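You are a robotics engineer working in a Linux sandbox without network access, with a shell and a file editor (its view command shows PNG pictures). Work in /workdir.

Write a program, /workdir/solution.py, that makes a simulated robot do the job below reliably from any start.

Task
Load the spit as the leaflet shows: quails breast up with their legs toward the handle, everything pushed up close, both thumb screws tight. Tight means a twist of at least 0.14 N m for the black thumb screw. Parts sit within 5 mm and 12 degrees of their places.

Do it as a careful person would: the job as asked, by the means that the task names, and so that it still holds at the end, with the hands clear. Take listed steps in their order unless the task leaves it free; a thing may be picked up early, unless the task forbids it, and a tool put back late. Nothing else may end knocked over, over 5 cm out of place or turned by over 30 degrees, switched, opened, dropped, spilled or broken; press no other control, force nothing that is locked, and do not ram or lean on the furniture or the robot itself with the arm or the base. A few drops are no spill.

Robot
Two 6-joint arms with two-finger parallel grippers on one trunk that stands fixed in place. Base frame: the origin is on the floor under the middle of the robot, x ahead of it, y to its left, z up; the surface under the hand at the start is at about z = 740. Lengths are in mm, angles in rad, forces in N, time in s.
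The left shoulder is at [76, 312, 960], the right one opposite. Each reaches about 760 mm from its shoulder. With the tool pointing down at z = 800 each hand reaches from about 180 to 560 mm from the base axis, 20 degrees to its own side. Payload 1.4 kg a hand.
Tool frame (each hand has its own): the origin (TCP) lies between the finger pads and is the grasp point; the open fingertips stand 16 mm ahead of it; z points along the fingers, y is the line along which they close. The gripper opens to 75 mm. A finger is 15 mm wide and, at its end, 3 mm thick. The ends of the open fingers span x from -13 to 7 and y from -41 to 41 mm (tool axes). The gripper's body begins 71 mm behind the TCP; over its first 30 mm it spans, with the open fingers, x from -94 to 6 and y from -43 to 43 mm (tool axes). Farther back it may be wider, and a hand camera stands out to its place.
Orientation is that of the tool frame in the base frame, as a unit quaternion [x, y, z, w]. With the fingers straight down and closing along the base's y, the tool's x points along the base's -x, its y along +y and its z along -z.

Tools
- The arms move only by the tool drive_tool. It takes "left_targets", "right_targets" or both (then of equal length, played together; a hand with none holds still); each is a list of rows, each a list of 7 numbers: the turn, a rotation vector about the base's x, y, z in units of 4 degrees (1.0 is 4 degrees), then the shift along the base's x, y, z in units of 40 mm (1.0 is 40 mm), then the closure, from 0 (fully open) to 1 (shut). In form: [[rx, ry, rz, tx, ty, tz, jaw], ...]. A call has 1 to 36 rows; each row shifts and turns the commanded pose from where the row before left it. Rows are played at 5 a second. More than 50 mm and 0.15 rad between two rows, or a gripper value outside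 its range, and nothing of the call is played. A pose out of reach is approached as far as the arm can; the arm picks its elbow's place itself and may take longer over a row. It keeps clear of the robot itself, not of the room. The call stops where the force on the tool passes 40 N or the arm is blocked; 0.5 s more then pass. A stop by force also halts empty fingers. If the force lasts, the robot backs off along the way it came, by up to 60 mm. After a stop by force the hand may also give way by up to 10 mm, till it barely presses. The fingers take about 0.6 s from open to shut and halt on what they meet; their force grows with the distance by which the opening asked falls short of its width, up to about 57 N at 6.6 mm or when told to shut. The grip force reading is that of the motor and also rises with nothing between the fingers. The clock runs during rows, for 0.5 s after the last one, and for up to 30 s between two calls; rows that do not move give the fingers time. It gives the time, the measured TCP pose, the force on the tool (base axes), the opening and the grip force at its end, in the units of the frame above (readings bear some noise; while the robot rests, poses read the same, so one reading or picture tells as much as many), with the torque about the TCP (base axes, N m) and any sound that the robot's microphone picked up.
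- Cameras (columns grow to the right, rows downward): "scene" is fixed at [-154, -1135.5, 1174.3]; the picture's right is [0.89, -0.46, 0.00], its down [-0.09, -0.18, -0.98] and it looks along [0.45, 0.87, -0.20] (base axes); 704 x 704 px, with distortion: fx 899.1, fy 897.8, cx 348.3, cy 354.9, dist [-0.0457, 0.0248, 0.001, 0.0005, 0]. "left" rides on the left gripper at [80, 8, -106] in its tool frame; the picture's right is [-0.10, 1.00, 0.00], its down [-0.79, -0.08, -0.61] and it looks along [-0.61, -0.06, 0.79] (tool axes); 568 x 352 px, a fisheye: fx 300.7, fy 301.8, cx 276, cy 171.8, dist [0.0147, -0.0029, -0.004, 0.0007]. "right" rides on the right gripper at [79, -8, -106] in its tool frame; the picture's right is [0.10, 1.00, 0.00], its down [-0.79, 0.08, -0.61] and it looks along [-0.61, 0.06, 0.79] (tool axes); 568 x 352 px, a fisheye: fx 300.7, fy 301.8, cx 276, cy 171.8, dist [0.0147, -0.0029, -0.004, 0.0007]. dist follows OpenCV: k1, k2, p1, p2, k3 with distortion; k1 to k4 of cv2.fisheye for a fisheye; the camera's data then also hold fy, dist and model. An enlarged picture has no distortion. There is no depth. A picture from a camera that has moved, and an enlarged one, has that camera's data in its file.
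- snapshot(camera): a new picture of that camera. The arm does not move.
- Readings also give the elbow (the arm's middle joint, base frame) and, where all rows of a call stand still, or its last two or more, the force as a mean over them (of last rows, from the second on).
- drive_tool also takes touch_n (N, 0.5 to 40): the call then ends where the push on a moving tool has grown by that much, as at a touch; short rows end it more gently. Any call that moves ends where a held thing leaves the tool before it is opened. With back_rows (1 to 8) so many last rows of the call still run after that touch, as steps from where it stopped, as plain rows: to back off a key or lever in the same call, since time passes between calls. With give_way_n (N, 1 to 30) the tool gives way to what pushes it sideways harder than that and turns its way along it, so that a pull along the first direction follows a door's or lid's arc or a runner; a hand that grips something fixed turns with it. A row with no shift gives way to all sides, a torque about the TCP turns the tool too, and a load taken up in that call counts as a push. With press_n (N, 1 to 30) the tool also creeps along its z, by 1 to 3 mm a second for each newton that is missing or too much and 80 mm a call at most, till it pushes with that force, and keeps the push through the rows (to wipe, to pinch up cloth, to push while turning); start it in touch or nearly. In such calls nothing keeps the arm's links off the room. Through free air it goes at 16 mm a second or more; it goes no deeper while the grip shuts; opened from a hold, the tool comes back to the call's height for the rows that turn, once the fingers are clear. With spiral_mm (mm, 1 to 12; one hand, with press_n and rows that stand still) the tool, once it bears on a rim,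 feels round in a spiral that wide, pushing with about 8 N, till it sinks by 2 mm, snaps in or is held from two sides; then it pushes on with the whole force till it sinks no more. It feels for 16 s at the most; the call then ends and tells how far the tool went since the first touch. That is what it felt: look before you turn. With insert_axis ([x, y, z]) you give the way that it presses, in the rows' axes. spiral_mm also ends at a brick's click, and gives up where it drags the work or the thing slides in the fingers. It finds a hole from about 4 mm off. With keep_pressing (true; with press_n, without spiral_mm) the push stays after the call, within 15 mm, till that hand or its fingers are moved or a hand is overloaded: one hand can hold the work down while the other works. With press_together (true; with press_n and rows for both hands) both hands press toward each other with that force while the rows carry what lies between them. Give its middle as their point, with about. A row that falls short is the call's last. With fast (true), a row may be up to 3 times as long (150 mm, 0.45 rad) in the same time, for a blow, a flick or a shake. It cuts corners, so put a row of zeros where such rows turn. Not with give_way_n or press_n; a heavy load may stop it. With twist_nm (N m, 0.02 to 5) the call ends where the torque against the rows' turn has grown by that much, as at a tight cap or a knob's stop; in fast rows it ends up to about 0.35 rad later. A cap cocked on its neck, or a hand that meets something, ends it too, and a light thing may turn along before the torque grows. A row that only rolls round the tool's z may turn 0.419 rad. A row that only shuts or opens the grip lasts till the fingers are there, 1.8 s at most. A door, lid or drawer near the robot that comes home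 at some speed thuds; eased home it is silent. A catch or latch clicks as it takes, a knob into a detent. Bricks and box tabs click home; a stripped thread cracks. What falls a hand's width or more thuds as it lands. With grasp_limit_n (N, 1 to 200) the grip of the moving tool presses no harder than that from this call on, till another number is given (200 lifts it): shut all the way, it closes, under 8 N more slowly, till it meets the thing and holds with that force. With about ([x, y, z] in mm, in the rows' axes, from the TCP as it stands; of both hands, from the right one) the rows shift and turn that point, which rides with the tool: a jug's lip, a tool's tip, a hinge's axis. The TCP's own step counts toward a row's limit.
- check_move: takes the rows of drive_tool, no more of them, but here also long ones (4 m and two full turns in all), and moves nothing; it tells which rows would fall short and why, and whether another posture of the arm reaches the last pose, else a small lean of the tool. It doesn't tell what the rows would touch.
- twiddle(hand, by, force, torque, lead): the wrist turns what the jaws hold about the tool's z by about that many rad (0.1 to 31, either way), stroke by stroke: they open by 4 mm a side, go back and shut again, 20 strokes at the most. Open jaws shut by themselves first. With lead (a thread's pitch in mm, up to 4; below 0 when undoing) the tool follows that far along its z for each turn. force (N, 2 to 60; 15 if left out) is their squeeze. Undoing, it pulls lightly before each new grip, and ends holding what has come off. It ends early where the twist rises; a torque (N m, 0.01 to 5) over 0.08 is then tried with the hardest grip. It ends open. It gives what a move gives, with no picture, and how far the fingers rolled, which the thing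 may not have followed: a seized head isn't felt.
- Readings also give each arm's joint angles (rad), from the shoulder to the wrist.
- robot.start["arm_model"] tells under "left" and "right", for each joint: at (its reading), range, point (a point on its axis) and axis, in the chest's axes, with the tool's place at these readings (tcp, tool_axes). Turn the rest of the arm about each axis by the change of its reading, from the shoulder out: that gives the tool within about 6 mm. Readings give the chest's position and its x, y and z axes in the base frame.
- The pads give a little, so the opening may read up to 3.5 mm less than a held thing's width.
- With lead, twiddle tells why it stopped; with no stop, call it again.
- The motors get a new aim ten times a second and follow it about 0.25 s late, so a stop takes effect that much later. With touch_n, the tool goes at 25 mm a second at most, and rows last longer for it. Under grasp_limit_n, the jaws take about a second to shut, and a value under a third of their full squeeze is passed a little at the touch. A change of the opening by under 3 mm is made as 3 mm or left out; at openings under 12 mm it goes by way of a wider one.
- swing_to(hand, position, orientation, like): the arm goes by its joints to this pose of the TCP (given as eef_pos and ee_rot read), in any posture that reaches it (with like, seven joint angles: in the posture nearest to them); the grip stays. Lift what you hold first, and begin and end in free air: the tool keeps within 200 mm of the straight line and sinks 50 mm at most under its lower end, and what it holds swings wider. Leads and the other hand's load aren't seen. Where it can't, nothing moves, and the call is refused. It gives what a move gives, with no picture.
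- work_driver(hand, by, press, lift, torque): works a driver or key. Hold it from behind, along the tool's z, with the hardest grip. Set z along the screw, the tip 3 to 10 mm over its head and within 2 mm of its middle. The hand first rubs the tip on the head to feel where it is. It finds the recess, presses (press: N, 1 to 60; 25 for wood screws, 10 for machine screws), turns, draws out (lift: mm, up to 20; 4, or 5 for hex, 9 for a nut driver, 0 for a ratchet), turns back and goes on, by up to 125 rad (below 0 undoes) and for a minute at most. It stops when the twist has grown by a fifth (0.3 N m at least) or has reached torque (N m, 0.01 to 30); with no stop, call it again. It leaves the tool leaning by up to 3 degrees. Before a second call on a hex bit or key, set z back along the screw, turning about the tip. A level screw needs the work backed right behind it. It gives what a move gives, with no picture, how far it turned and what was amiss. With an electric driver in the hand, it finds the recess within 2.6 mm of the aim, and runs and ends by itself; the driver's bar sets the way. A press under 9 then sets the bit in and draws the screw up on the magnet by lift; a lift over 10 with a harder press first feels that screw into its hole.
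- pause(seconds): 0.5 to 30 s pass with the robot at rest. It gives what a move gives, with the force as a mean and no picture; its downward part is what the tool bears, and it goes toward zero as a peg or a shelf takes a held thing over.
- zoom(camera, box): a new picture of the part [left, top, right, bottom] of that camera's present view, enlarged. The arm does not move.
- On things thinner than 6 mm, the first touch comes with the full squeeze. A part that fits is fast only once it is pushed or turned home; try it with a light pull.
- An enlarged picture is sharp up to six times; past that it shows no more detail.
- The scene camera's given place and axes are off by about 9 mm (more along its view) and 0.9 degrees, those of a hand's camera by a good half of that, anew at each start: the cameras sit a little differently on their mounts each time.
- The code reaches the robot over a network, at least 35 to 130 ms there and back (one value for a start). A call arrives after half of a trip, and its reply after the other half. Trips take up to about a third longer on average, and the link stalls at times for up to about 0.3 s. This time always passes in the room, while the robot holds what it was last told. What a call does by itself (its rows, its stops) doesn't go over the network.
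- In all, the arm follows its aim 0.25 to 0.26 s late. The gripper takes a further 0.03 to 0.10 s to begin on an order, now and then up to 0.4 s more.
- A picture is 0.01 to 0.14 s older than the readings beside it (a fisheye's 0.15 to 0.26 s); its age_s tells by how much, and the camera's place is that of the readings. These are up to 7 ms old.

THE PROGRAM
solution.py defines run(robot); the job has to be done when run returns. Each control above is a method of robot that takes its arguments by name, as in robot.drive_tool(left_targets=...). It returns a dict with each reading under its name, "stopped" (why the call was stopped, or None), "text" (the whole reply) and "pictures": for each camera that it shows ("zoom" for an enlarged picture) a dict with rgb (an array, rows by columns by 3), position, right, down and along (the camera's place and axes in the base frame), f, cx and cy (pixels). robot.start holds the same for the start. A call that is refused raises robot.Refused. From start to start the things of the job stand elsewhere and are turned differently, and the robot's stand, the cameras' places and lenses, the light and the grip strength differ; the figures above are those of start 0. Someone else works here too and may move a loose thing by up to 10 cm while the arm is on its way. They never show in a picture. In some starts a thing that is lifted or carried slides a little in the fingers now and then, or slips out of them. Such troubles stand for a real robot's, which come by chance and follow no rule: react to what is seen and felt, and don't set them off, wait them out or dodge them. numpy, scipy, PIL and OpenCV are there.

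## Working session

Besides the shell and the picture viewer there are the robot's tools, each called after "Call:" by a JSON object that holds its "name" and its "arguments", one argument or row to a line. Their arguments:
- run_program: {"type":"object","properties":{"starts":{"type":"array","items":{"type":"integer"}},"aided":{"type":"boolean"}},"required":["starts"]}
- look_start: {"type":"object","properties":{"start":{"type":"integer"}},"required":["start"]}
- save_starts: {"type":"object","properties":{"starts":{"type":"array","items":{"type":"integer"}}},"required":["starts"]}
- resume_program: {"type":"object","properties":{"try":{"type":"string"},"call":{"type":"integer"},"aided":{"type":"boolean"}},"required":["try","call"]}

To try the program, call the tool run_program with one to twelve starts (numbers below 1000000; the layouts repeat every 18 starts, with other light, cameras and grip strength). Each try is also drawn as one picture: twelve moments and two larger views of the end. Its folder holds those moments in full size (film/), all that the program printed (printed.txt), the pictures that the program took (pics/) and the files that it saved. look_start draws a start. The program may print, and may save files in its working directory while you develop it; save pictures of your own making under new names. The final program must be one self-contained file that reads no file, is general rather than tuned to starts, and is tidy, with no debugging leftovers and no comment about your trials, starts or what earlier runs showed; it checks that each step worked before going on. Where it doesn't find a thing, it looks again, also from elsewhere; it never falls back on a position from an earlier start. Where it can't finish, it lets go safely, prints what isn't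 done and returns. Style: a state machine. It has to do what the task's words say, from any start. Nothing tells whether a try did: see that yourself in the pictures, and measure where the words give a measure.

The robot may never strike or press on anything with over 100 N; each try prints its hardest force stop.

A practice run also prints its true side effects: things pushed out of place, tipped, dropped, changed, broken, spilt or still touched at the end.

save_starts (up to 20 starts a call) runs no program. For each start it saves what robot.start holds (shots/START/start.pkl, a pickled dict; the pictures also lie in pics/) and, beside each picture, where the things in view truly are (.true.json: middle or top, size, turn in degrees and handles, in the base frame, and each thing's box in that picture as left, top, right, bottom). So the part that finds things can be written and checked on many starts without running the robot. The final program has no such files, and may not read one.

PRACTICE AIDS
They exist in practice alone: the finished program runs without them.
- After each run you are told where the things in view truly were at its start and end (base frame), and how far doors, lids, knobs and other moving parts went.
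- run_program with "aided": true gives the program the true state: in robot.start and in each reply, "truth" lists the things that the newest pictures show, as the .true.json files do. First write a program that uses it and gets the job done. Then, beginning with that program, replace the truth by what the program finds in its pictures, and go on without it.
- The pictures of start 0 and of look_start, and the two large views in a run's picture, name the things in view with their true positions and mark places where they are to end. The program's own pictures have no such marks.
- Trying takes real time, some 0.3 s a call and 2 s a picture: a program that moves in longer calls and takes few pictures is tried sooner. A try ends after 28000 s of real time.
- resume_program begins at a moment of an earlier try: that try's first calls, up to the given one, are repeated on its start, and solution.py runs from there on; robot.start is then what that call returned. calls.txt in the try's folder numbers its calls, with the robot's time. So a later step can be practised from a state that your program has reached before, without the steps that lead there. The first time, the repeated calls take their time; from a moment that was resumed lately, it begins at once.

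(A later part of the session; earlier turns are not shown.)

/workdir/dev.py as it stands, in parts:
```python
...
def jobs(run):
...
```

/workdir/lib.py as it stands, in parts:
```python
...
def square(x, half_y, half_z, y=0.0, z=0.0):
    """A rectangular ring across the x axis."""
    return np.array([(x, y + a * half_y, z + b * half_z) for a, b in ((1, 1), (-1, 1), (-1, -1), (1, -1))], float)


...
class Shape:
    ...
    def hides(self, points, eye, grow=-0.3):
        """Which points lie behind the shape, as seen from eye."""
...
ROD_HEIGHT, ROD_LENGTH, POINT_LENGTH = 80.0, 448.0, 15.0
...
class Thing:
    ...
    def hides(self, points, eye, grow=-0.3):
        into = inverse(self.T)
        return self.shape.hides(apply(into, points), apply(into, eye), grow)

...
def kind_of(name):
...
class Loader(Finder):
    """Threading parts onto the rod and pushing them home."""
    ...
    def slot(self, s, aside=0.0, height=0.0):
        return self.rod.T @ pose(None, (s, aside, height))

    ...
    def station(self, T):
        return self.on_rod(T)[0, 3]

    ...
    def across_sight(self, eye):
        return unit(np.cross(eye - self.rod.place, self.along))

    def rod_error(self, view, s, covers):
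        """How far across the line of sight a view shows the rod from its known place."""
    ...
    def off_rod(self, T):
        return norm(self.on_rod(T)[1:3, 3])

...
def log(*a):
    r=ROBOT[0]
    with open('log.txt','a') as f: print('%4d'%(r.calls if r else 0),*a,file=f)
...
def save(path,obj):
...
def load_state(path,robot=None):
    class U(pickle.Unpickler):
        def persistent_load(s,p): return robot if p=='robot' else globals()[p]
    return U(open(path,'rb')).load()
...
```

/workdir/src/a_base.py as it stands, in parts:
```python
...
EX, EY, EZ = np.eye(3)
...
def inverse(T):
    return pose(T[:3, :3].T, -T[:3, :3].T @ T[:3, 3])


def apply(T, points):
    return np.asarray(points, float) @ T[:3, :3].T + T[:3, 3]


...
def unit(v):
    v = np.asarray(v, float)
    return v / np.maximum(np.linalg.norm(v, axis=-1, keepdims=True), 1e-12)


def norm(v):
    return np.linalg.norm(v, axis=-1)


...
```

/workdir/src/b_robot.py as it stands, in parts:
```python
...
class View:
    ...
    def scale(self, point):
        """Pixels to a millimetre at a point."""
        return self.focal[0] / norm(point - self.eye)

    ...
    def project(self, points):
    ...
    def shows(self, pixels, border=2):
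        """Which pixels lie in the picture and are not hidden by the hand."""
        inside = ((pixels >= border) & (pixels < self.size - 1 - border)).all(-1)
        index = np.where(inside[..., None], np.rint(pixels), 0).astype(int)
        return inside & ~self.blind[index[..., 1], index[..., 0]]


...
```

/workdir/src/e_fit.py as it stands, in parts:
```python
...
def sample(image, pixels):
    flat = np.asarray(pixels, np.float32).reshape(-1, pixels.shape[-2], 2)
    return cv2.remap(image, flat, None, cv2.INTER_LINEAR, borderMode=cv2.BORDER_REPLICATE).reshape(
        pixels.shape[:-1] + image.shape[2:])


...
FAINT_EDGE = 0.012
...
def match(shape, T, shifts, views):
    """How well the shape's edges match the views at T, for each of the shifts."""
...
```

```bash
cd /workdir && for s in 6 10; do echo == $s; a=$(grep "STATE change_hands quail" runs/047_start$s/log.txt | head -1 | awk '{print $1}'); ./L 047 $s $((a+10)) $((a+420)) 130 | grep "slide\|before\|after\|on rod\|settle\|took\|let_go" | head -50; done; echo == 14;  ./L 047 14 457 475 200
```

```text
== 6
 433   slide left 17.4/221.2 r[-10.2 -1.2 -9.0] d[0.6 -1.7 3.2] 52.8
 439   settle miss 2.2 r[0.7 -0.2 -0.5] d[-0.6 -5.5 0.9] leave_on_rod
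 439   let_go quail [349.1 -1.1 0.7] x[57.3 -0.5 -0.7] z[0.7 -0.2 57.3]
 440     before TRUE [495, -58, 824] y-82 t28 rod [484.5 289.4 820.0] [486.4 -59.7 820.0]
 445     after TRUE [495, -58, 824] y-82 t28
 453   on rod quail [347.7 1.7 -0.1] x[56.5 8.5 -4.2] z[0.1 25.3 51.4] roll -26 TRUE [495, -58, 824] y-82 t28
 464   took left quail 55.9 [4.0 -1.9 6.3] x[-57.3 0.0 0.0] z[0.0 36.9 -43.8]
 474   settle miss 3.5 r[-1.0 -0.4 0.2] d[2.9 -1.7 0.7] leave_on_rod
 474   let_go quail [350.3 2.4 -0.7] x[57.3 0.2 1.0] z[-1.0 24.5 51.8]
 475     before TRUE [496, -58, 824] y-81 t24 rod [484.5 289.4 820.0] [486.4 -61.0 820.0]
 480     after TRUE [497, -58, 823] y-83 t28
 488   on rod quail [348.0 3.9 -1.2] x[56.7 7.4 -3.8] z[0.2 25.1 51.5] roll -26 TRUE [497, -58, 823] y-83 t28
 496   took left quail 55.6 [4.0 -1.9 6.3] x[-57.3 0.0 0.0] z[0.0 36.9 -43.8]
 506   settle miss 5.1 r[-1.1 -0.7 0.1] d[4.4 -1.1 1.6] leave_on_rod
 506   let_go quail [349.5 4.0 -1.3] x[57.3 0.1 1.1] z[-1.0 24.1 52.0]
 507     before TRUE [497, -58, 823] y-84 t24 rod [484.5 289.4 820.0] [486.4 -60.1 820.0]
 512     after TRUE [498, -58, 822] y-84 t28
 520   on rod quail [348.2 4.4 -1.3] x[56.9 6.1 -3.2] z[0.1 25.2 51.4] roll -26 TRUE [498, -58, 822] y-84 t28
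 530   took left quail 55.1 [4.0 -1.9 6.3] x[-57.3 0.0 0.0] z[0.0 36.9 -43.8]
 540   settle miss 4.6 r[-1.0 -1.1 -0.7] d[3.7 -1.5 1.3] leave_on_rod
 540   let_go quail [348.5 3.2 0.0] x[57.3 -0.7 1.0] z[-0.7 15.7 55.1]
 541     before TRUE [497, -57, 823] y-86 t25 rod [484.5 289.4 820.0] [486.4 -59.1 820.0]
 546     after TRUE [498, -57, 822] y-86 t28
 554   on rod quail [347.7 4.8 -1.6] x[57.1 4.6 -2.5] z[0.2 25.2 51.5] roll -26 TRUE [498, -57, 822] y-86 t28
 561   took left quail 55.1 [4.0 -1.9 6.3] x[-57.3 0.0 0.0] z[0.0 36.9 -43.8]
 571   settle miss 7.1 r[-2.0 -1.3 -0.0] d[5.4 -3.3 2.6] leave_on_rod
 571   let_go quail [349.9 4.9 1.3] x[57.3 -0.0 2.0] z[-1.9 14.0 55.5]
 572     before TRUE [498, -57, 823] y-86 t24 rod [484.5 289.4 820.0] [486.4 -60.5 820.0]
 577     after TRUE [499, -57, 822] y-86 t28
 585   on rod quail [347.5 5.3 -1.9] x[57.1 4.4 -2.2] z[0.1 24.9 51.6] roll -26 TRUE [499, -57, 822] y-86 t28
 593   took left quail 55.1 [4.0 -1.9 6.3] x[-57.3 0.0 0.0] z[0.0 36.9 -43.8]
 603   settle miss 5.4 r[-0.7 -1.0 0.2] d[4.9 -2.4 1.0] leave_on_rod
 603   let_go quail [347.9 4.4 -0.3] x[57.3 0.2 0.7] z[-0.7 21.8 53.0]
 604     before TRUE [498, -58, 823] y-86 t26 rod [484.5 289.4 820.0] [486.4 -58.5 820.0]
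 609     after TRUE [499, -58, 822] y-86 t28
 617   on rod quail [348.0 5.3 -1.8] x[57.1 4.3 -2.2] z[0.0 25.4 51.4] roll -26 TRUE [499, -58, 822] y-86 t28
 626   took left quail 55.4 [4.0 -1.9 6.3] x[-57.3 0.0 0.0] z[0.0 36.9 -43.8]
 636   settle miss 4.2 r[-0.9 -0.8 -0.3] d[3.4 -2.2 1.3] leave_on_rod
 636   let_go quail [347.6 2.9 0.0] x[57.3 -0.3 0.9] z[-0.8 20.2 53.6]
 637     before TRUE [498, -58, 823] y-88 t24 rod [484.5 289.4 820.0] [486.4 -58.2 820.0]
 642     after TRUE [499, -58, 822] y-88 t28
 650   on rod quail [348.3 5.6 -2.0] x[57.2 2.8 -1.3] z[-0.1 24.8 51.6] roll -26 TRUE [499, -58, 822] y-88 t28
 660   took left quail 55.9 [4.0 -1.9 6.3] x[-57.3 0.0 0.0] z[0.0 36.9 -43.8]
 670   settle miss 5.0 r[-1.2 -1.1 -0.1] d[4.0 -2.8 1.5] leave_on_rod
 670   let_go quail [351.0 3.5 -1.6] x[57.3 -0.1 1.2] z[-1.1 22.9 52.5]
 671     before TRUE [499, -57, 822] y-87 t25 rod [484.5 289.4 820.0] [486.4 -61.7 820.0]
 676     after TRUE [499, -57, 822] y-87 t28
 684   on rod quail [347.7 5.7 -2.3] x[57.2 3.3 -1.6] z[0.0 25.0 51.6] roll -26 TRUE [499, -57, 822] y-87 t28
 692   settle miss 2.9 r[0.5 -0.1 -0.1] d[-0.9 0.4 -2.6] take
 693   took left quail 55.4 [4.0 -1.9 6.3] x[-57.3 0.0 0.0] z[0.0 36.9 -43.8]
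== 10
 468   took left quail 53.0 [4.0 -2.3 6.0] x[-57.3 0.0 0.0] z[0.0 43.0 -37.8]
 475   slide left 6.8/178.8 r[0.4 -0.1 -1.3] d[1.4 -1.3 0.8] 53.2
 481   settle miss 2.3 r[0.3 -0.3 -1.1] d[1.3 0.4 0.1] leave_on_rod
 481   let_go quail [310.3 0.8 -1.3] x[57.3 -1.1 -0.3] z[0.3 -0.3 57.3]
 482     before TRUE [546, -74, 823] y-88 t28 rod [536.8 240.5 818.8] [535.0 -69.8 819.8]
 487     after TRUE [546, -74, 823] y-88 t28
 495   on rod quail [316.5 3.2 -2.0] x[57.2 2.8 -1.4] z[0.1 25.4 51.4] roll -26 TRUE [546, -74, 823] y-88 t28
 501   settle miss 3.6 r[-0.2 -0.3 -0.1] d[3.8 -1.1 1.1] take
 504   took left quail 53.0 [4.0 -2.3 6.0] x[-57.3 0.0 0.0] z[0.0 43.0 -37.8]
 514   settle miss 5.1 r[-1.5 -0.8 -0.0] d[3.5 -2.5 2.5] leave_on_rod
 514   let_go quail [318.7 3.0 -2.1] x[57.3 -0.0 1.5] z[-1.3 22.1 52.9]
 515     before TRUE [546, -72, 824] y-85 t28 rod [536.8 240.5 818.8] [535.0 -78.2 819.8]
 520     after TRUE [545, -72, 824] y-85 t28
 528   on rod quail [313.8 2.2 -1.2] x[57.0 5.5 -2.8] z[0.0 26.0 51.1] roll -27 TRUE [545, -72, 824] y-85 t28
 539   took left quail 53.0 [4.0 -2.3 6.0] x[-57.3 0.0 0.0] z[0.0 43.0 -37.8]
 549   settle miss 10.3 r[-2.0 -1.9 0.1] d[8.9 -3.6 2.6] leave_on_rod
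 549   let_go quail [317.6 8.5 -0.1] x[57.3 0.1 2.0] z[-1.8 24.4 51.8]
 550     before TRUE [545, -70, 824] y-83 t28 rod [536.8 240.5 818.8] [535.0 -77.1 819.8]
 555     after TRUE [545, -70, 824] y-83 t28
 563   on rod quail [311.9 2.4 -1.1] x[56.7 7.5 -2.9] z[-0.9 26.2 51.0] roll -27 TRUE [545, -70, 824] y-83 t28
 569   settle miss 5.7 r[-0.9 -0.1 -0.3] d[4.0 -2.5 3.1] take
 574   took left quail 52.9 [4.0 -2.3 6.0] x[-57.3 0.0 0.0] z[0.0 43.0 -37.8]
 584   settle miss 3.3 r[-1.1 -0.6 -0.2] d[2.0 -3.3 1.5] leave_on_rod
 584   let_go quail [314.3 1.5 -0.9] x[57.3 -0.2 1.1] z[-0.9 24.7 51.7]
 585     before TRUE [546, -69, 823] y-81 t27 rod [536.8 240.5 818.8] [535.0 -73.8 819.8]
 590     after TRUE [547, -69, 823] y-82 t28
 598   on rod quail [311.0 3.5 -1.2] x[56.6 8.3 -3.3] z[-1.4 29.2 49.3] roll -30 TRUE [547, -69, 823] y-82 t28
 607   took left quail 52.5 [4.0 -2.3 6.0] x[-57.3 0.0 0.0] z[0.0 43.0 -37.8]
 617   settle miss 5.2 r[-1.5 -0.9 0.1] d[3.3 -4.1 2.6] leave_on_rod
 617   let_go quail [314.8 2.8 -1.5] x[57.3 0.1 1.5] z[-1.4 27.8 50.1]
 618     before TRUE [546, -69, 823] y-81 t28 rod [536.8 240.5 818.8] [535.0 -74.3 819.8]
 623     after TRUE [546, -69, 823] y-81 t28
 631   on rod quail [310.7 3.4 -1.8] x[56.7 7.8 -2.2] z[-1.6 26.1 51.0] roll -27 TRUE [546, -69, 823] y-81 t28
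 642   took left quail 52.7 [4.0 -2.3 6.0] x[-57.3 0.0 0.0] z[0.0 43.0 -37.8]
 652   settle miss 4.2 r[-1.1 -1.0 0.0] d[2.9 -2.9 1.9] leave_on_rod
 652   let_go quail [313.5 2.4 -0.5] x[57.3 0.0 1.1] z[-1.0 25.3 51.4]
 653     before TRUE [546, -68, 823] y-81 t28 rod [536.8 240.5 818.8] [535.0 -73.0 819.8]
 658     after TRUE [546, -68, 824] y-81 t28
 666   on rod quail [310.9 3.2 -1.5] x[56.7 8.0 -2.5] z[-1.2 24.7 51.7] roll -25 TRUE [546, -68, 824] y-81 t28
 675   took left quail 52.5 [4.0 -2.3 6.0] x[-57.3 0.0 0.0] z[0.0 43.0 -37.8]
 685   settle miss 5.0 r[-1.4 -0.8 -0.1] d[3.6 -2.5 2.2] leave_on_rod
 685   let_go quail [313.9 3.1 -1.9] x[57.3 -0.1 1.4] z[-1.3 24.0 52.0]
 686     before TRUE [546, -68, 824] y-81 t28 rod [536.8 240.5 818.8] [535.0 -73.4 819.8]
 691     after TRUE [546, -68, 824] y-81 t28
 699   on rod quail [310.0 2.8 -1.1] x[56.5 8.9 -3.3] z[-1.1 26.0 51.1] roll -27 TRUE [546, -68, 824] y-81 t28
 708   took left quail 52.7 [4.0 -2.3 6.0] x[-57.3 0.0 0.0] z[0.0 43.0 -37.8]
 718   settle miss 4.4 r[-1.4 -1.0 -0.0] d[3.0 -2.8 1.7] leave_on_rod
 718   let_go quail [314.1 2.5 -1.6] x[57.3 -0.0 1.4] z[-1.2 24.8 51.6]
 719     before TRUE [546, -67, 823] y-82 t28 rod [536.8 240.5 818.8] [535.0 -73.6 819.8]
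 724     after TRUE [546, -67, 823] y-82 t28
== 14
 457   fit_on_rod quail 0.47 [589.7 -120.7 820.8] y-91.8 r[1.2 -0.0 -1.3] d[2.2 1.4 3.8] TRUE [588, -117, 825] y-92 t2
 457   rod_error [3.9 -0.0 3.5]
 457   sight [360.6 -2.7 -1.2] x[57.3 -1.3 0.0] z[-0.1 -1.9 57.3] roll 2
 458 CHECK advance (33s) call 458 t 813.7
 458 STATE advance quail
 461   fit_on_rod quail 0.51 [589.9 -120.6 818.6] y-93.3 r[-0.1 -0.0 -2.8] d[0.1 2.0 1.5] TRUE [588, -117, 825] y-92 t2
 461   rod_error [3.1 -0.0 2.9]
 461   sight [360.5 -3.1 -1.2] x[57.2 -2.8 -0.1] z[-0.0 -1.7 57.3] roll 2
 464   let_go quail [359.6 0.6 -0.9] x[57.3 0.6 -0.0] z[0.0 -0.3 57.3]
 465     before TRUE [592, -115, 825] y-88 t4 rod [591.9 239.9 816.1] [588.5 -119.7 818.5]
 468 TROUBLE Trouble a straight move leaves the reach of the left arm ['advance', 'leave_on_rod', 'letting', 'let_go', 'withdraw', 'glide_toward', 'glide', 'straight_path']
 468 CHECK recover (19s) call 468 t 821.8
 468 STATE recover quail
 469 TROUBLE Trouble a straight move leaves the reach of the left arm ['recover', 'free_hands', 'withdraw', 'glide_toward', 'glide', 'straight_path']
 469 CHECK recover (1s) call 469 t 822.5
 469 STATE recover quail
 470 TROUBLE Trouble a straight move leaves the reach of the left arm ['recover', 'free_hands', 'withdraw', 'glide_toward', 'glide', 'straight_path']
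 470 CHECK recover (1s) call 470 t 823.3
 470 STATE recover quail
 471 TROUBLE Trouble a straight move leaves the reach of the left arm ['recover', 'free_hands', 'withdraw', 'glide_toward', 'glide', 'straight_path']
 471 CHECK recover (1s) call 471 t 824.0
 471 STATE recover quail
 472 TROUBLE Trouble a straight move leaves the reach of the left arm ['recover', 'free_hands', 'withdraw', 'glide_toward', 'glide', 'straight_path']
 472 CHECK recover (1s) call 472 t 824.8
 472 STATE recover quail
 473 TROUBLE Trouble a straight move leaves the reach of the left arm ['recover', 'free_hands', 'withdraw', 'glide_toward', 'glide', 'straight_path']
 473 CHECK recover (1s) call 473 t 825.5
 473 STATE recover quail
 474 TROUBLE Trouble a straight move leaves the reach of the left arm ['recover', 'free_hands', 'withdraw', 'glide_toward', 'glide', 'straight_path']
 474 CHECK recover (1s) call 474 t 826.3
 474 STATE recover quail
 475 TROUBLE Trouble a straight move leaves the reach of the left arm ['recover', 'free_hands', 'withdraw', 'glide_toward', 'glide', 'straight_path']
 475 CHECK recover (1s) call 475 t 827.1
 475 STATE recover quail
```

```bash
cd /workdir && grep -n "QUAIL" -B2 -A14 src/d_shapes.py | head -70; for s in 3 5 8 16 27; do echo == $s; ./L 047 $s 0 3000 130 | grep "before\|after\|took.*quail\|STATE back\|STATE mount quail" | awk '{$1=$1};1' | cut -c1-90 | sed 's/rod \[.*//; s/TRUE//' | paste -sd'|' | cut -c1-2200; done
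```

```text
131-HANDLE = Shape([lathe([(-50, 14.4), (-34, 14.4)], 8), lathe([(-34, 14.1), (45, 14.1), (50, 11)], 8)],
132-               [(square(-50, 6.5, 6.5), -EX)], spacing=4)
133:QUAIL = Fleshy([lathe([(-47, 19), (-35, 27), (22, 27), (47, 13)], 10) + 5.5 * EZ], [
134-    [(-35.6, 14.5, 4.4, 7.2), (-23, 7.6, 0.8, 17.4), (0.1, 4.5, -2, 15.8), (27, 1.1, -6.8, 12.2)],           # flank
135-    [(-36, 9.9, 18.5, 9.2), (-24.4, 7.5, 19.9, 12.3), (-16.1, 8.7, 20.1, 11), (-8.6, 9.5, 19.3, 9.6)],       # breast
136-    [(-33.1, 11.6, 12.4, 9.1), (-14, 10.1, 11, 11.1)],                                                       # side
137-    [(10, 2.9, 12, 10.9), (20.2, 2.7, 10, 7.7)],                                                             # belly
138-    [(5.9, 15.6, 15.1, 11.7), (16.9, 16.1, 14.3, 8.5), (26.9, 13.3, 16, 7.1), (38.8, 9.2, 11.6, 4.1),
139-     (43.3, 7.5, 9.8, 4.4)],                                                                                 # leg
140-    [(5.8, 11.4, -7.4, 14.2), (16.2, 10.3, -4.2, 14.3)],                                                     # thigh
141-    [(26.9, 10.5, 0.6, 5.6), (37.5, 6.6, 2.6, 4.6)],                                                         # hip
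142-    [(-21.9, 23.5, -3.4, 3.2), (-13.6, 24.9, -5.3, 3.9), (-25.1, 24.2, -9.7, 2.7), (-39.6, 21.7, -15.4, 3)],  # wing
143-    [(-33.3, 11.5, -5.7, 5.1), (-38.8, 7.1, -5.8, 2.7)],                                                     # shoulder
144-    [(-42.9, 5.4, -11.5, 3.8), (-42.9, 0.9, -12.9, 4.5)],                                                    # neck
145-    [(30.1, 0, -7.7, 9), (40.3, 0, -10.1, 4.5)]])                                                            # tail
146-
147-# Furniture. The stand's origin is the middle of its collar's face; x runs along the rod.
== 3
874 took right quail 54.2 [-4.0 0.0 7.0] x[-57.3 0.0 0.0] z[0.0 0.0 -57.3]|878 STATE mount quail|902 before  [535, -55, 825] y-90 t1 |907 after  [534, -54, 823] y-90 t28|924 took left quail 55.7 [4.0 -2.3 6.0] x[-57.3 0.0 0.0] z[0.0 43.0 -37.8]|935 before  [537, -57, 825] y-89 t27 |940 after  [536, -56, 824] y-89 t0|957 took left quail 56.6 [4.0 -2.3 6.0] x[-57.3 0.0 0.0] z[0.0 43.0 -37.8]|982 before  [541, 147, 825] y-91 t5 |987 after  [541, 147, 824] y-91 t0|1086 took right quail 53.9 [-4.0 0.0 7.0] x[-57.3 0.0 0.0] z[0.0 0.0 -57.3]|1090 STATE mount quail|1111 before  [534, -65, 824] y-90 t0 |1116 after  [533, -65, 823] y-90 t28|1132 took left quail 55.7 [4.0 -2.3 6.0] x[-57.3 0.0 0.0] z[0.0 43.0 -37.8]|1143 before  [535, -65, 824] y-89 t28 |1148 after  [534, -65, 823] y-89 t28|1163 took left quail 55.2 [4.0 -2.3 6.0] x[-57.3 0.0 0.0] z[0.0 43.0 -37.8]|1173 before  [535, -65, 824] y-88 t28 |1178 after  [534, -64, 823] y-88 t28|1195 took left quail 56.0 [4.0 -2.3 6.0] x[-57.3 0.0 0.0] z[0.0 43.0 -37.8]|1206 before  [534, -64, 823] y-88 t28 |1211 after  [533, -64, 823] y-89 t28|1228 took left quail 55.0 [4.0 -2.3 6.0] x[-57.3 0.0 0.0] z[0.0 43.0 -37.8]|1238 before  [534, -64, 823] y-88 t28 |1243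 after  [534, -64, 823] y-88 t28|1260 took left quail 55.8 [4.0 -2.3 6.0] x[-57.3 0.0 0.0] z[0.0 43.0 -37.8]|1270 before  [533, -63, 823] y-92 t27 |1275 after  [532, -63, 822] y-92 t28|1292 took left quail 54.7 [4.0 -2.3 6.0] x[-57.3 0.0 0.0] z[0.0 43.0 -37.8]|1303 before  [534, -63, 823] y-91 t28 |1308 after  [534, -63, 823] y-91 t28|1326 took left quail 55.0 [4.0 -2.3 6.0] x[-57.3 0.0 0.0] z[0.0 43.0 -37.8]|1336 before  [536, -63, 824] y-89 t28 |1341 after  [533, -63, 823] y-89 t28|1359 took left quail 55.7 [4.0 -2.3 6.0] x[-57.3 0.0 0.0] z[0.0 43.0 -37.8]|1369 before  [535, -62, 824] y-89 t27 |1374 after  [534, -62, 823] y-89 t28|1392 took left quail 55.5 [4.0 -2.3 6.0] x[-57.3 0.0 0.0] z[0.0 43.0 -37.8]|1402 before  [536, -62, 825] y-88 t27 |1407 after  [536, -61, 824] y-88 t3|1425 took left quail 55.7 [4.0 -2.3 6.0] x[-57.3 0.0 0.0] z[0.0 43.0 -37.8]|1447 before  [541, 39, 825] y-91 t4 |1452 after  [540, 39, 824] y-91 t0|1551 took right quail 54.2 [-4.0 0.0 7.0] x[-5
== 5
408 took right quail 54.3 [-4.0 0.0 7.0] x[-57.3 0.0 0.0] z[0.0 0.0 -57.3]|412 STATE mount quail|429 before  [540, -145, 824] y-90 t1 |434 after  [540, -145, 824] y-90 t0|449 took left quail 56.1 [3.1 -2.2 5.9] x[-54.7 12.7 -11.2] z[16.9 41.1 -36.1]|459 before  [542, -144, 825] y-88 t4 |464 after  [541, -143, 824] y-88 t0|480 took left quail 56.1 [3.1 -2.2 5.9] x[-54.7 12.7 -11.2] z[16.9 41.1 -36.1]|497 before  [542, 100, 825] y-89 t5 |502 after  [541, 100, 824] y-89 t0|514 took left quail 56.7 [-4.0 -3.7 13.2] x[-57.3 0.0 0.0] z[0.0 23.4 -52.3]|540 before  [539, 147, 824] y-94 t1 |545 after  [539, 147, 824] y-94 t0|648 took right quail 54.0 [-4.0 0.0 7.0] x[-57.3 0.0 0.0] z[0.0 0.0 -57.3]|652 STATE mount quail|669 before  [541, -166, 824] y-90 t2 |674 after  [541, -166, 824] y-90 t0|686 took right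 quail 56.1 [4.9 -2.2 5.9] x[-54.7 -12.7 11.2] z[-16.9 41.1 -36.1]|711 before  [543, 40, 824] y-89 t1 |716 after  [543, 39, 824] y-89 t0|816 took right quail 54.6 [-4.0 0.0 7.0] x[-57.3 0.0 0.0] z[0.0 0.0 -57.3]|820 STATE mount quail|843 before  [543, -160, 824] y-90 t1 |848 after  [543, -160, 824] y-90 t0|863 took right quail 53.7 [-3.1 -0.6 6.8] x[-54.7 -3.4 16.6] z[-16.9 10.9 -53.6]|889 before  [539, -67, 825] y-91 t2 |894 after  [539, -69, 824] y-91 t0
== 8
368 took right quail 52.9 [-4.0 -0.6 6.9] x[57.3 0.0 0.0] z[0.0 11.4 -56.2]|372 STATE mount quail|413 took left quail 56.0 [4.0 -2.3 6.0] x[-57.3 0.0 0.0] z[0.0 43.0 -37.8]|424 before  [532, -54, 822] y-89 t28 |429 after  [532, -54, 822] y-89 t28|448 took left quail 55.7 [4.0 -2.3 6.0] x[-57.3 0.0 0.0] z[0.0 43.0 -37.8]|459 before  [532, -54, 823] y-89 t28 |464 after  [532, -54, 822] y-90 t28|480 took left quail 55.7 [4.0 -2.3 6.0] x[-57.3 0.0 0.0] z[0.0 43.0 -37.8]|491 before  [533, -54, 823] y-89 t28 |496 after  [533, -54, 823] y-89 t28|513 took left quail 55.7 [4.0 -2.3 6.0] x[-57.3 0.0 0.0] z[0.0 43.0 -37.8]|523 before  [535, -55, 824] y-90 t28 |528 after  [534, -55, 823] y-90 t28|544 took left quail 56.0 [4.0 -2.3 6.0] x[-57.3 0.0 0.0] z[0.0 43.0 -37.8]|552 before  [536, -54, 824] y-90 t27 |557 after  [533, -53, 823] y-90 t28|574 took left quail 56.0 [4.0 -2.3 6.0] x[-57.3 0.0 0.0] z[0.0 43.0 -37.8]|584 before  [536, -56, 824] y-90 t25 |589 after  [535, -55, 824] y-90 t16|607 took left quail 56.3 [4.0 -2.3 6.0] x[-57.3 0.0 0.0] z[0.0 43.0 -37.8]|614 before  [537, -55, 825] y-90 t16 |619 after  [538, -55, 824] y-90 t0|637 took left quail 56.6 [4.0 -2.3 6.0] x[-57.3 0.0 0.0] z[0.0 43.0 -37.8]|665 before  [541, 247, 825] y-90 t4 |670 after  [541, 247, 824] y-90 t0|770 took right quail 53.2 [-4.0 -0.6 6.9] x[57.3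 0.0 0.0] z[0.0 11.4 -56.2]|774 STATE mount quail|793 before  [538, -55, 825] y-89 t2 |797 after  [535, -55, 824] y-89 t28|813 took left quail 56.0 [4.0 -2.3 6.0] x[-57.3 0.0 0.0] z[0.0 43.0 -37.8]|824 before  [533, -54, 823] y-89 t28 |829 after  [533, -54, 823] y-89 t28|846 took left quail 55.4 [4.0 -2.3 6.0] x[-57.3 0.0 0.0] z[0.0 43.0 -37.8]|856 before  [534, -55, 824] y-88 t28 |861 after  [534, -55, 823] y-89 t28|878 took left quail 55.7 [4.0 -2.3 6.0] x[-57.3 0.0 0.0] z[0.0 43.0 -37.8]|888 before  [535, -55, 824] y-88 t28 |893 after  [535, -55, 824] y-88 t28|911 took left quail 56.3 [4.0 -2.3 6.0] x[-57.3 0.0 0.0] z[0.0 43.0 -37.8]|921 before  [537, -55, 825] y-90 t27 |926 after  [537, -55, 824] y-90 t0|945 took left quail 56.3 [4.0 -2.3 6.0] x[-57.3 0.0 0.0] z[0.0 43.0 -37.8]|972 before  [542, 139, 824] y-90 t3 |977 after  [542, 139, 824] y-90 t0|
== 16
463 took right quail 53.4 [-4.0 -0.6 6.9] x[-57.3 0.0 0.0] z[0.0 11.4 -56.2]|467 STATE mount quail|489 before  [540, -18, 825] y-90 t3 |494 after  [540, -18, 824] y-90 t0|510 took left quail 56.6 [4.0 -1.9 6.3] x[-57.3 0.0 0.0] z[0.0 36.9 -43.8]|552 before  [542, 197, 825] y-90 t4 |557 after  [541, 197, 824] y-90 t0|674 took left quail 55.6 [-4.0 -1.0 6.8] x[57.3 0.0 0.0] z[0.0 19.6 -53.8]|683 before  [538, 195, 825] y-91 t8 |688 after  [538, 195, 824] y-91 t0|712 took right quail 54.3 [-4.0 -0.6 6.9] x[-57.3 0.0 0.0] z[0.0 11.4 -56.2]|716 STATE mount quail|741 before  [537, 6, 825] y-90 t3 |745 after  [537, 6, 824] y-90 t0|760 took left quail 55.9 [4.0 -1.6 6.6] x[-57.3 0.0 0.0] z[0.0 29.9 -48.8]|787 before  [539, 90, 825] y-92 t3 |792 after  [539, 89, 824] y-91 t0|875 took right quail 52.9 [-4.0 -0.6 6.9] x[57.3 0.0 0.0] z[0.0 11.4 -56.2]|879 STATE mount quail|899 before  [541, -86, 825] y-89 t2 |904 after  [541,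 -86, 824] y-89 t0|920 took right quail 55.6 [-3.1 -1.0 6.7] x[-54.7 -5.8 15.9] z[-16.9 18.8 -51.4]|946 before  [540, -17, 825] y-91 t2 |951 after  [540, -19, 824] y-91 t0
== 27
651 took right quail 54.5 [-4.0 0.0 7.0] x[-57.3 0.0 0.0] z[0.0 0.0 -57.3]|655 STATE mount quail|679 before  [540, -102, 825] y-90 t1 |684 after  [540, -102, 824] y-90 t0|696 took right quail 57.4 [5.7 -1.6 5.9] x[-47.3 -20.8 24.7] z[-32.4 30.5 -36.2]|745 before  [538, 0, 827] y-89 t4 |750 after  [539, 0, 824] y-88 t0|766 took left quail 56.6 [4.0 -1.6 6.6] x[-57.3 0.0 0.0] z[0.0 29.9 -48.8]|790 before  [540, 47, 825] y-92 t2 |795 after  [540, 47, 824] y-92 t0|886 took right quail 53.5 [-4.0 0.0 7.0] x[-57.3 0.0 0.0] z[0.0 0.0 -57.3]|890 STATE mount quail|916 before  [539, -112, 824] y-90 t1 |921 after  [539, -112, 824] y-90 t0|938 took right quail 51.9 [-3.1 0.0 6.9] x[-54.7 0.0 16.9] z[-16.9 0.0 -54.7]|961 before  [540, -58, 825] y-90 t3 |966 after  [540, -61, 824] y-90 t0|1054 took right quail 54.0 [-4.0 0.0 7.0] x[-57.3 0.0 0.0] z[0.0 0.0 -57.3]|1058 STATE mount quail|1090 before  [540, -167, 824] y-91 t0 |1095 after  [540, -169, 824] y-91 t0
```

```bash
cd /workdir && grep "  rod " runs/047_start3/log.txt; ./L 047 3 878 915 170 | grep -v CHECK; echo; ./L 047 3 1090 1124 170 | grep -v CHECK; echo;  ./L 047 8 372 404 170 | grep -v CHECK; ./L 047 8 786 806 170 | grep -v CHECK
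```

```text
 157   rod [533.4 238.4 821.0] x[0.4 -57.3 -0.3] z[0.0 -0.3 57.3] 444.4783156623485
 878 STATE mount quail
 882   check_hold quail 0.64 [536.5 -263.8 816.6] y-90.7 r[-0.9 -0.7 -1.0] d[1.4 0.5 -1.3] TRUE [539, -262, 824] y-92 t2
 882   rod_error [0.0 0.0 -0.0]
 887   settle miss 3.0 r[0.1 -0.6 -0.3] d[1.4 -0.1 2.5] thread
 890   slide right 31.9/32.0 r[0.1 0.4 -0.0] d[-2.2 0.0 -3.6] 53.8
 893   slide right 53.3/52.0 r[0.0 0.4 0.2] d[-2.2 0.0 -3.2] 53.8
 893 STATE advance quail
 895   slide right 115.2/116.0 r[-0.2 0.0 0.2] d[-0.4 0.0 -2.0] 53.8
 898   fit_on_rod quail 0.57 [534.9 -55.6 817.9] y-90.9 r[1.5 0.1 -1.3] d[-1.7 -0.3 -0.2] TRUE [535, -55, 824] y-91 t0
 898   rod_error [0.0 0.0 0.0]
 898   sight [294.0 -0.3 -1.2] x[57.3 -1.3 -0.1] z[0.1 -1.3 57.3] roll 1
 901   let_go quail [291.3 -0.9 -0.1] x[57.3 -0.1 0.1] z[-0.1 -0.4 57.3]
 902     before TRUE [535, -55, 825] y-90 t1 rod [533.4 238.4 821.0] [535.2 -52.9 819.5]
 907     after TRUE [534, -54, 823] y-90 t28
 908 STATE inspect quail
 914   rod_error [0.4 0.0 0.3]
 914   rod_error [2.5 0.0 0.1]
 914   fit_on_rod quail 0.64 [528.3 -56.9 816.0] y-89.4 r[28.5 1.2 -0.1] d[3.6 -6.8 -2.0] TRUE [530, -56, 821] y-90 t28
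 914   on rod quail [295.3 -6.9 -3.5] x[57.3 0.2 -1.1] z[1.1 -27.7 50.2] roll 29 TRUE [530, -56, 821] y-90 t28
 915 STATE change_hands quail
 915   best_reach left [4.0 -2.3 6.0] x[-57.3 0.0 0.0] z[0.0 43.0 -37.8] from 295 to 87 goal 87 0.6s

1090 STATE mount quail
1094   check_hold quail 0.68 [534.8 -264.0 815.9] y-88.4 r[-0.1 -1.1 0.9] d[1.7 -0.6 -2.0] TRUE [538, -261, 823] y-89 t1
1094   rod_error [1.0 0.0 0.1]
1099   slide right 32.3/32.0 r[-0.3 0.1 0.1] d[-1.5 -0.0 -1.1] 53.9
1102   slide right 54.3/52.0 r[-0.3 0.5 0.3] d[-2.9 -0.0 -1.1] 53.9
1102 STATE advance quail
1104   slide right 103.8/104.0 r[-0.3 0.2 -0.1] d[-2.5 -0.0 -0.6] 53.9
1107   fit_on_rod quail 0.58 [532.8 -66.1 816.0] y-90.1 r[-0.4 -0.4 -0.5] d[-0.8 -2.5 -2.0] TRUE [534, -65, 824] y-90 t0
1107   rod_error [0.0 0.0 0.0]
1107   sight [304.5 -2.5 -1.2] x[57.3 -0.5 0.4] z[-0.4 0.7 57.3] roll -1
1110   settle miss 2.7 r[-0.2 0.7 -0.1] d[-2.4 0.6 -0.6] leave_on_rod
1110   let_go quail [303.9 -2.5 -1.8] x[57.3 -0.1 0.2] z[-0.2 0.7 57.3]
1111     before TRUE [534, -65, 824] y-90 t0 rod [533.4 238.4 821.0] [535.2 -65.5 819.5]
1116     after TRUE [533, -65, 823] y-90 t28
1117 STATE inspect quail
1123   rod_error [1.3 0.0 1.1]
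1123   rod_error [2.2 0.0 0.1]
1123   fit_on_rod quail 0.63 [530.7 -67.0 816.8] y-89.0 r[29.5 1.1 0.4] d[1.3 -4.7 -1.2] TRUE [533, -65, 823] y-90 t28
1123   on rod quail [305.3 -4.5 -2.7] x[57.3 0.6 -1.0] z[1.1 -27.6 50.2] roll 29 TRUE [533, -65, 823] y-90 t28
1124 STATE change_hands quail
1124   best_reach left [4.0 -2.3 6.0] x[-57.3 0.0 0.0] z[0.0 43.0 -37.8] from 305 to 195 goal 195 0.4s

 372 STATE mount quail
 376   check_hold quail 0.63 [534.2 -161.6 813.7] y-90.4 r[0.5 -1.5 0.0] d[-0.4 -0.3 -3.1] TRUE [538, -161, 822] y-91 t0
 376   rod_error [0.0 -0.0 0.0]
 380   slide right 31.1/32.0 r[0.4 -0.1 -0.1] d[-0.4 0.0 -1.7] 52.9
 383   slide right 53.0/52.0 r[0.3 0.1 0.1] d[-1.5 0.0 -1.4] 52.9
 383 STATE advance quail
 384   slide right 27.7/28.0 r[0.0 -0.0 -0.1] d[0.0 0.0 -0.9] 52.9
 387   fit_on_rod quail 0.72 [536.5 -44.6 814.1] y-91.0 r[3.3 0.1 -0.7] d[-0.9 0.3 -2.9] TRUE [539, -45, 824] y-91 t0
 387   rod_error [4.5 -0.0 0.2]
 387   sight [386.5 -4.3 -1.2] x[57.3 -0.7 -0.1] z[0.1 -3.3 57.2] roll 3
 391 !! drive_tool {'stopped': 'stopped in row 3 (right hand): the force on the tool passed its limit at 53 N (the readings are from after the stop); the commanded pose i
 392   settle miss 35.6 r[-3.1 1.4 1.5] d[-6.7 -8.9 -34.4] leave_on_rod
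 392   let_go quail [396.2 -7.0 -35.5] x[57.2 1.5 3.0] z[-3.1 1.4 57.2]
 395 STATE inspect quail
 403   rod_error [1.4 -0.0 1.1]
 403   rod_error [0.5 -0.0 0.0]
 403   fit_on_rod quail 0.60 [528.0 -55.7 816.2] y-90.2 r[25.1 -0.3 0.1] d[3.5 -8.1 -0.6] TRUE [530, -54, 821] y-90 t28
 403   on rod quail [397.7 -8.2 -2.2] x[57.3 0.0 0.4] z[-0.3 -24.6 51.7] roll 25 TRUE [530, -54, 821] y-90 t28
 404 STATE change_hands quail
 404   best_reach left [4.0 -2.3 6.0] x[-57.3 0.0 0.0] z[0.0 43.0 -37.8] from 398 to 87 goal 87 0.7s
 786   slide right 17.5/16.0 r[0.0 -0.0 0.1] d[0.2 -0.0 2.9] 52.4
 789   fit_on_rod quail 0.71 [537.2 -55.4 816.4] y-91.2 r[3.7 -0.1 -0.9] d[-1.3 1.0 -0.5] TRUE [540, -57, 824] y-90 t1
 789   rod_error [0.2 -0.0 0.0]
 789   sight [397.3 0.8 -1.2] x[57.3 -0.9 0.1] z[-0.1 -3.5 57.2] roll 4
 792   let_go quail [396.9 -0.8 -2.3] x[57.3 0.4 0.0] z[-0.0 -0.0 57.3]
 793     before TRUE [538, -55, 825] y-89 t2 rod [538.1 341.9 820.4] [536.2 -54.9 818.4]
 797     after TRUE [535, -55, 824] y-89 t28
 798 STATE inspect quail
 804   rod_error [-0.8 0.0 -0.6]
 804   rod_error [1.0 -0.0 0.0]
 804   fit_on_rod quail 0.63 [529.1 -56.7 817.0] y-88.2 r[27.2 0.7 2.0] d[1.9 -7.0 0.1] TRUE [531, -55, 822] y-89 t28
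 804   on rod quail [398.6 -7.0 -1.4] x[57.3 2.1 -0.2] z[1.1 -26.3 50.9] roll 27 TRUE [531, -55, 822] y-89 t28
 805 STATE change_hands quail
 805   best_reach left [4.0 -2.3 6.0] x[-57.3 0.0 0.0] z[0.0 43.0 -37.8] from 399 to 195 goal 195 0.8s
```

```bash
cd /workdir && cat mj.py; timeout 60 python3 mj.py 047_start3:898:1107:914 047_start8:387:789 047_start6:427 047_start10:470 047_start14:457
```

```text
import cv2,sys,glob,numpy as np
ims=[]
for a in sys.argv[1:]:
    run,*calls=a.split(':')
    for c in calls:
        for f in sorted(glob.glob(f'/workdir/runs/{run}/f{int(c):04d}_*.jpg')):
            im=cv2.imread(f)
            for k in range(im.shape[1]//400):
                t=im[:,400*k:400*k+400].copy(); cv2.putText(t,f'{run[-3:]} {c}',(5,20),0,.6,(0,255,255),2); ims.append(t)
n=4; ims+=[ims[0]*0]*(-len(ims)%n)
cv2.imwrite('/workdir/v/a.png',np.vstack([np.hstack(ims[i:i+n]) for i in range(0,len(ims),n)]))
```

View /workdir/v/a.png

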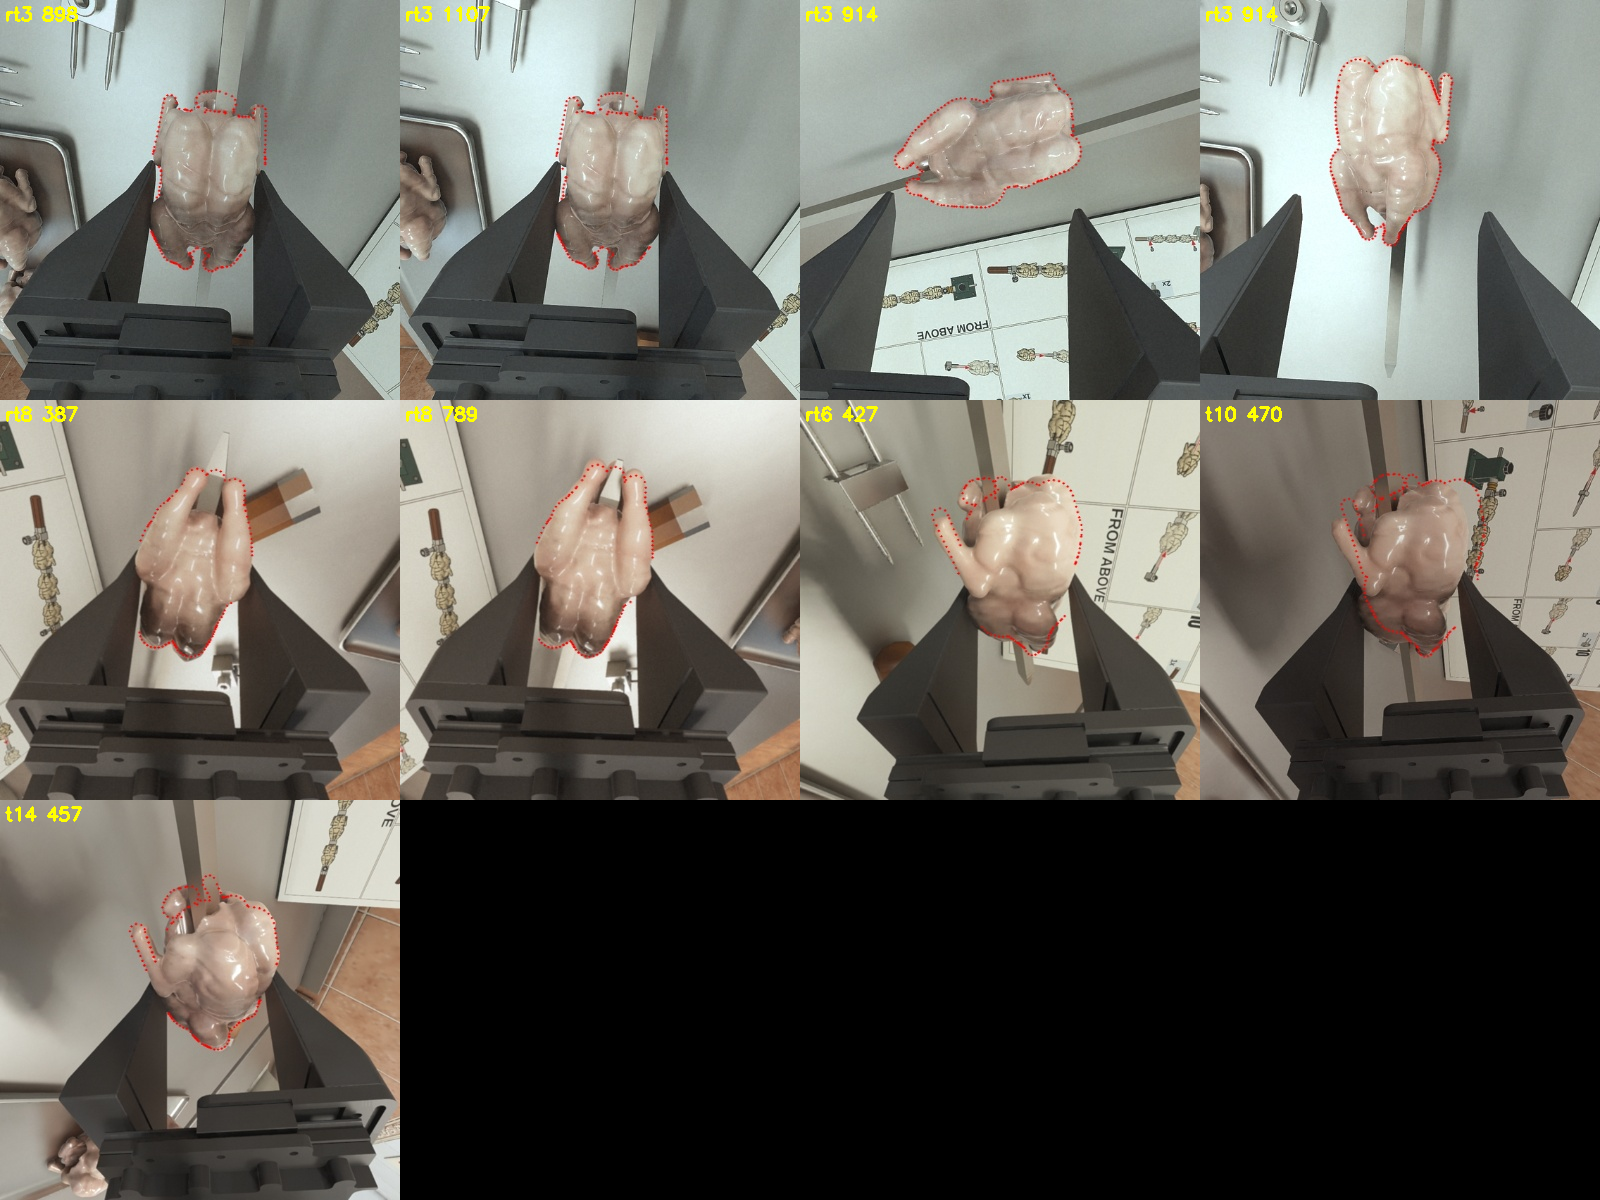

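```bash
cd /workdir && sed -n 60,80p dev.py; grep -n "POINT_LENGTH\|FAINT_EDGE" src/d_shapes.py src/e_fit.py; grep -n "def square" -A4 src/d_shapes.py; cat > t38.py <<'E'
from dev import *
import re
COLL={0:540,1:490,2:590,3:540,4:490,5:540,6:490,7:540,8:540,9:540,10:540,11:540,12:640,13:590,14:590,15:490,16:540,17:590}
cases=[]
for folder in sorted(glob.glob('runs/04[67]_start*')):
    run=os.path.basename(folder); st=int(run.split('start')[1])%18
    rods=[l for l in open(folder+'/log.txt') if '   rod [' in l and 'before' not in l]
    if not rods: continue
    J=jobs(run); keys=sorted(J)
    for f in sorted(glob.glob(folder+'/f*_fit_on_rod_*.pkl')+glob.glob(folder+'/f*_check_hold_*.pkl')):
        D=load_state(f); c=int(os.path.basename(f)[1:5]); j=J[max(k for k in keys if k<=c)][0]
        m=re.match(r'TRUE \[(.*)\] y(.*) t(.*)',D['truth'])
        if not m or D['name'] in('screw',) or j.off_rod(D['T'])>15 or len(D['views'])>1 or D['f']<.45: continue
        im=cv2.imread(f[:-7]+'.jpg'); v=D['views'][0]
        v.rgb=cv2.resize(im,tuple(v.size),interpolation=cv2.INTER_CUBIC)[...,::-1].copy()
        shape=kind_of(D['name']).shape
        mid=apply(D['T'],{'quail':(0,0,5.5),'end fork':(18,0,5)}.get(D['name'],(0,0,0)))
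        true=np.array(m[1].split(','),float); s=j.station(D['T'])
        err=(mid-true+np.array([COLL[st],0,820])-j.slot(s)[:3,3])*[1,0,1]@j.across_sight(v.eye)
        v.rgb=cv2.imencode('.png',im)[1]
        cases.append((run,c,D['name'],v,j.rod,j.length,j.loaded+[Thing('',shape,D['T'])],s,err))
    print(run,len(cases),flush=True)
save('rodcases.pkl',cases); print(v.size)
E
timeout 550 python3 t38.py
```

```text
def job_at(t):
    f=min(glob.glob('/workdir/state/*.pkl')+glob.glob('/workdir/old/state043/*.pkl'),key=lambda f:abs(float(os.path.basename(f).split('_')[0])-t)); return load_state(f)[1][0]
def jobs(run):
    out={}
    for l in open(f'/workdir/runs/{run}/log.txt'):
        if ' CHECK ' in l:
            w=l.split(); c=int(w[w.index('call')+1]); t=float(w[-1])
            for f in glob.glob('/workdir/state/%.1f_*.pkl'%t):
                k,(j,s)=load_state(f)
                if k==c: out[c]=(j,s)
    return out
src/d_shapes.py:148:ROD_HEIGHT, ROD_LENGTH, POINT_LENGTH = 80.0, 448.0, 15.0
src/d_shapes.py:153:ROD = Shape([[square(0, 4, 4), square(ROD_LENGTH - POINT_LENGTH, 4, 4), square(ROD_LENGTH, 1, 1)]], spacing=4)
src/d_shapes.py:154:ROD_END = Shape([[square(-60, 4, 4), square(-POINT_LENGTH, 4, 4), square(0, 1, 1)]], spacing=2)
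src/e_fit.py:33:    clear = (strength ** 2 / (strength ** 2 + FAINT_EDGE ** 2))[:, 1:-1] * ((here > before) & (here >= after))
src/e_fit.py:40:FAINT_EDGE = 0.012
src/e_fit.py:93:    faint = max(FAINT_EDGE * 1.3, 3.5 * float(np.median(strength)))
5:def square(x, half_y, half_z, y=0.0, z=0.0):
6-    """A rectangular ring across the x axis."""
7-    return np.array([(x, y + a * half_y, z + b * half_z) for a, b in ((1, 1), (-1, 1), (-1, -1), (1, -1))], float)
8-
9-
046_start0 6
046_start1 7
046_start12 7
046_start13 8
046_start15 29
046_start17 40
046_start2 46
046_start4 46
046_start7 49
046_start9 61
047_start10 65
047_start11 79
047_start14 85
047_start16 106
047_start18 132
047_start27 178
047_start3 214
047_start5 233
047_start6 246
047_start8 286
[568 568]
```

```bash
cd /workdir && grep -n "def sample" -A6 src/e_fit.py; cat > t39.py <<'E'
from dev import *
C=load_state('rodcases.pkl')
def new(self, view, s, covers, run=9, faint=.5, prior=.003, reach=32, need=.45):
    stations = np.arange(max(s - 130, 2), min(s + 130, self.length - 3), 1.5)
    taper = np.interp(stations, (self.length - POINT_LENGTH, self.length), (1, 0.25))
    across, shifts = self.across_sight(view.eye), np.arange(-reach, reach+1) * 0.25
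    eye, scores, weight = apply(inverse(self.rod.T), view.eye), 0, 0
    for corner in square(0, 4, 4):
        points = apply(self.rod.T, stations[:, None] * EX + taper[:, None] * corner)
        keep = view.shows(view.project(points), 4) & ((eye * corner).max() > 20)
        for thing in covers:
            keep[keep] = ~thing.hides(points[keep], view.eye, 1.5)
        if keep.sum() >= 7:
            pixels = view.project(points[keep, None] + shifts[:, None] * across)
            normals = unit(view.project(points[keep] + self.along) - view.project(points[keep]))[:, ::-1] * [1, -1]
            slopes = sample(view.slopes(max(0.9, 0.3 * view.scale(points[keep].mean(0)))), pixels)
            strength = norm(cv2.blur(np.einsum("nskc,nk->nsc", slopes.reshape(*pixels.shape, 3), normals),(1,run)))
            crest = strength / np.maximum(cv2.dilate(strength, np.ones((1, 7), np.uint8)), 1e-6)
            line=(crest ** 2 * strength ** 2 / (strength ** 2 + (faint*FAINT_EDGE) ** 2)).mean(0)
            scores += line
            weight += 1
    if weight<2: return np.nan,0,0
    scores=scores-prior*shifts**2
    k=scores.argmax(); other=scores[np.abs(shifts-shifts[k])>2].max()
    return shifts[k],scores[k]/weight,(scores[k]-other)
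R=[]
for run,c,name,v,rod,length,covers,s,err in C:
    v.rgb=cv2.resize(cv2.imdecode(v.rgb,1),(568,568),interpolation=cv2.INTER_CUBIC)[...,::-1].copy()
    j=Loader.__new__(Loader); j.rod,j.length=rod,length
    old=j.rod_error(v,s,covers)@j.across_sight(v.eye)
    a=new(j,v,s,covers); b=new(j,v,s,covers,run=15,faint=.3)
    R.append((err,old,*a,*b))
    if max(abs(old-err),abs(a[0]-err),abs(b[0]-err))>3: print(run,c,name,np.array(R[-1][:3]),'%.2f %.2f'%a[1:],'%.1f %.2f %.2f'%b)
    v.rgb=None
R=np.array(R)
for k in (1,2,5): e=np.abs(np.nan_to_num(R[:,k])-R[:,0]); print(k,np.percentile(e,[50,80,90,95,99]),(e>2.5).sum())
print(np.percentile(np.abs(R[:,0]),[50,80,90,95,99]),np.percentile(R[:,3],[1,5,20,50])*100,np.percentile(R[:,4],[1,5,20,50])*100)
E
timeout 300 python3 t39.py
```

```text
5:def sample(image, pixels):
6-    flat = np.asarray(pixels, np.float32).reshape(-1, pixels.shape[-2], 2)
7-    return cv2.remap(image, flat, None, cv2.INTER_LINEAR, borderMode=cv2.BORDER_REPLICATE).reshape(
8-        pixels.shape[:-1] + image.shape[2:])
9-
10-
11-def edges_in_view(shape, T, view):Traceback (most recent call last):
  File "/workdir/t39.py", line 30, in <module>
    old=j.rod_error(v,s,covers)@j.across_sight(v.eye)
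        ~~~~~~~~~~~^^^^^^^^^^^^
  File "/workdir/lib.py", line 2024, in rod_error
    keep = view.shows(view.project(points), 4) & ((eye * corner).max() > 20)
           ~~~~~~~~~~^^^^^^^^^^^^^^^^^^^^^^^^^
  File "/workdir/lib.py", line 243, in shows
    return inside & ~self.blind[index[..., 1], index[..., 0]]
                     ~~~~~~~~~~^^^^^^^^^^^^^^^^^^^^^^^^^^^^^^
IndexError: too many indices for array: array is 1-dimensional, but 2 were indexed
```

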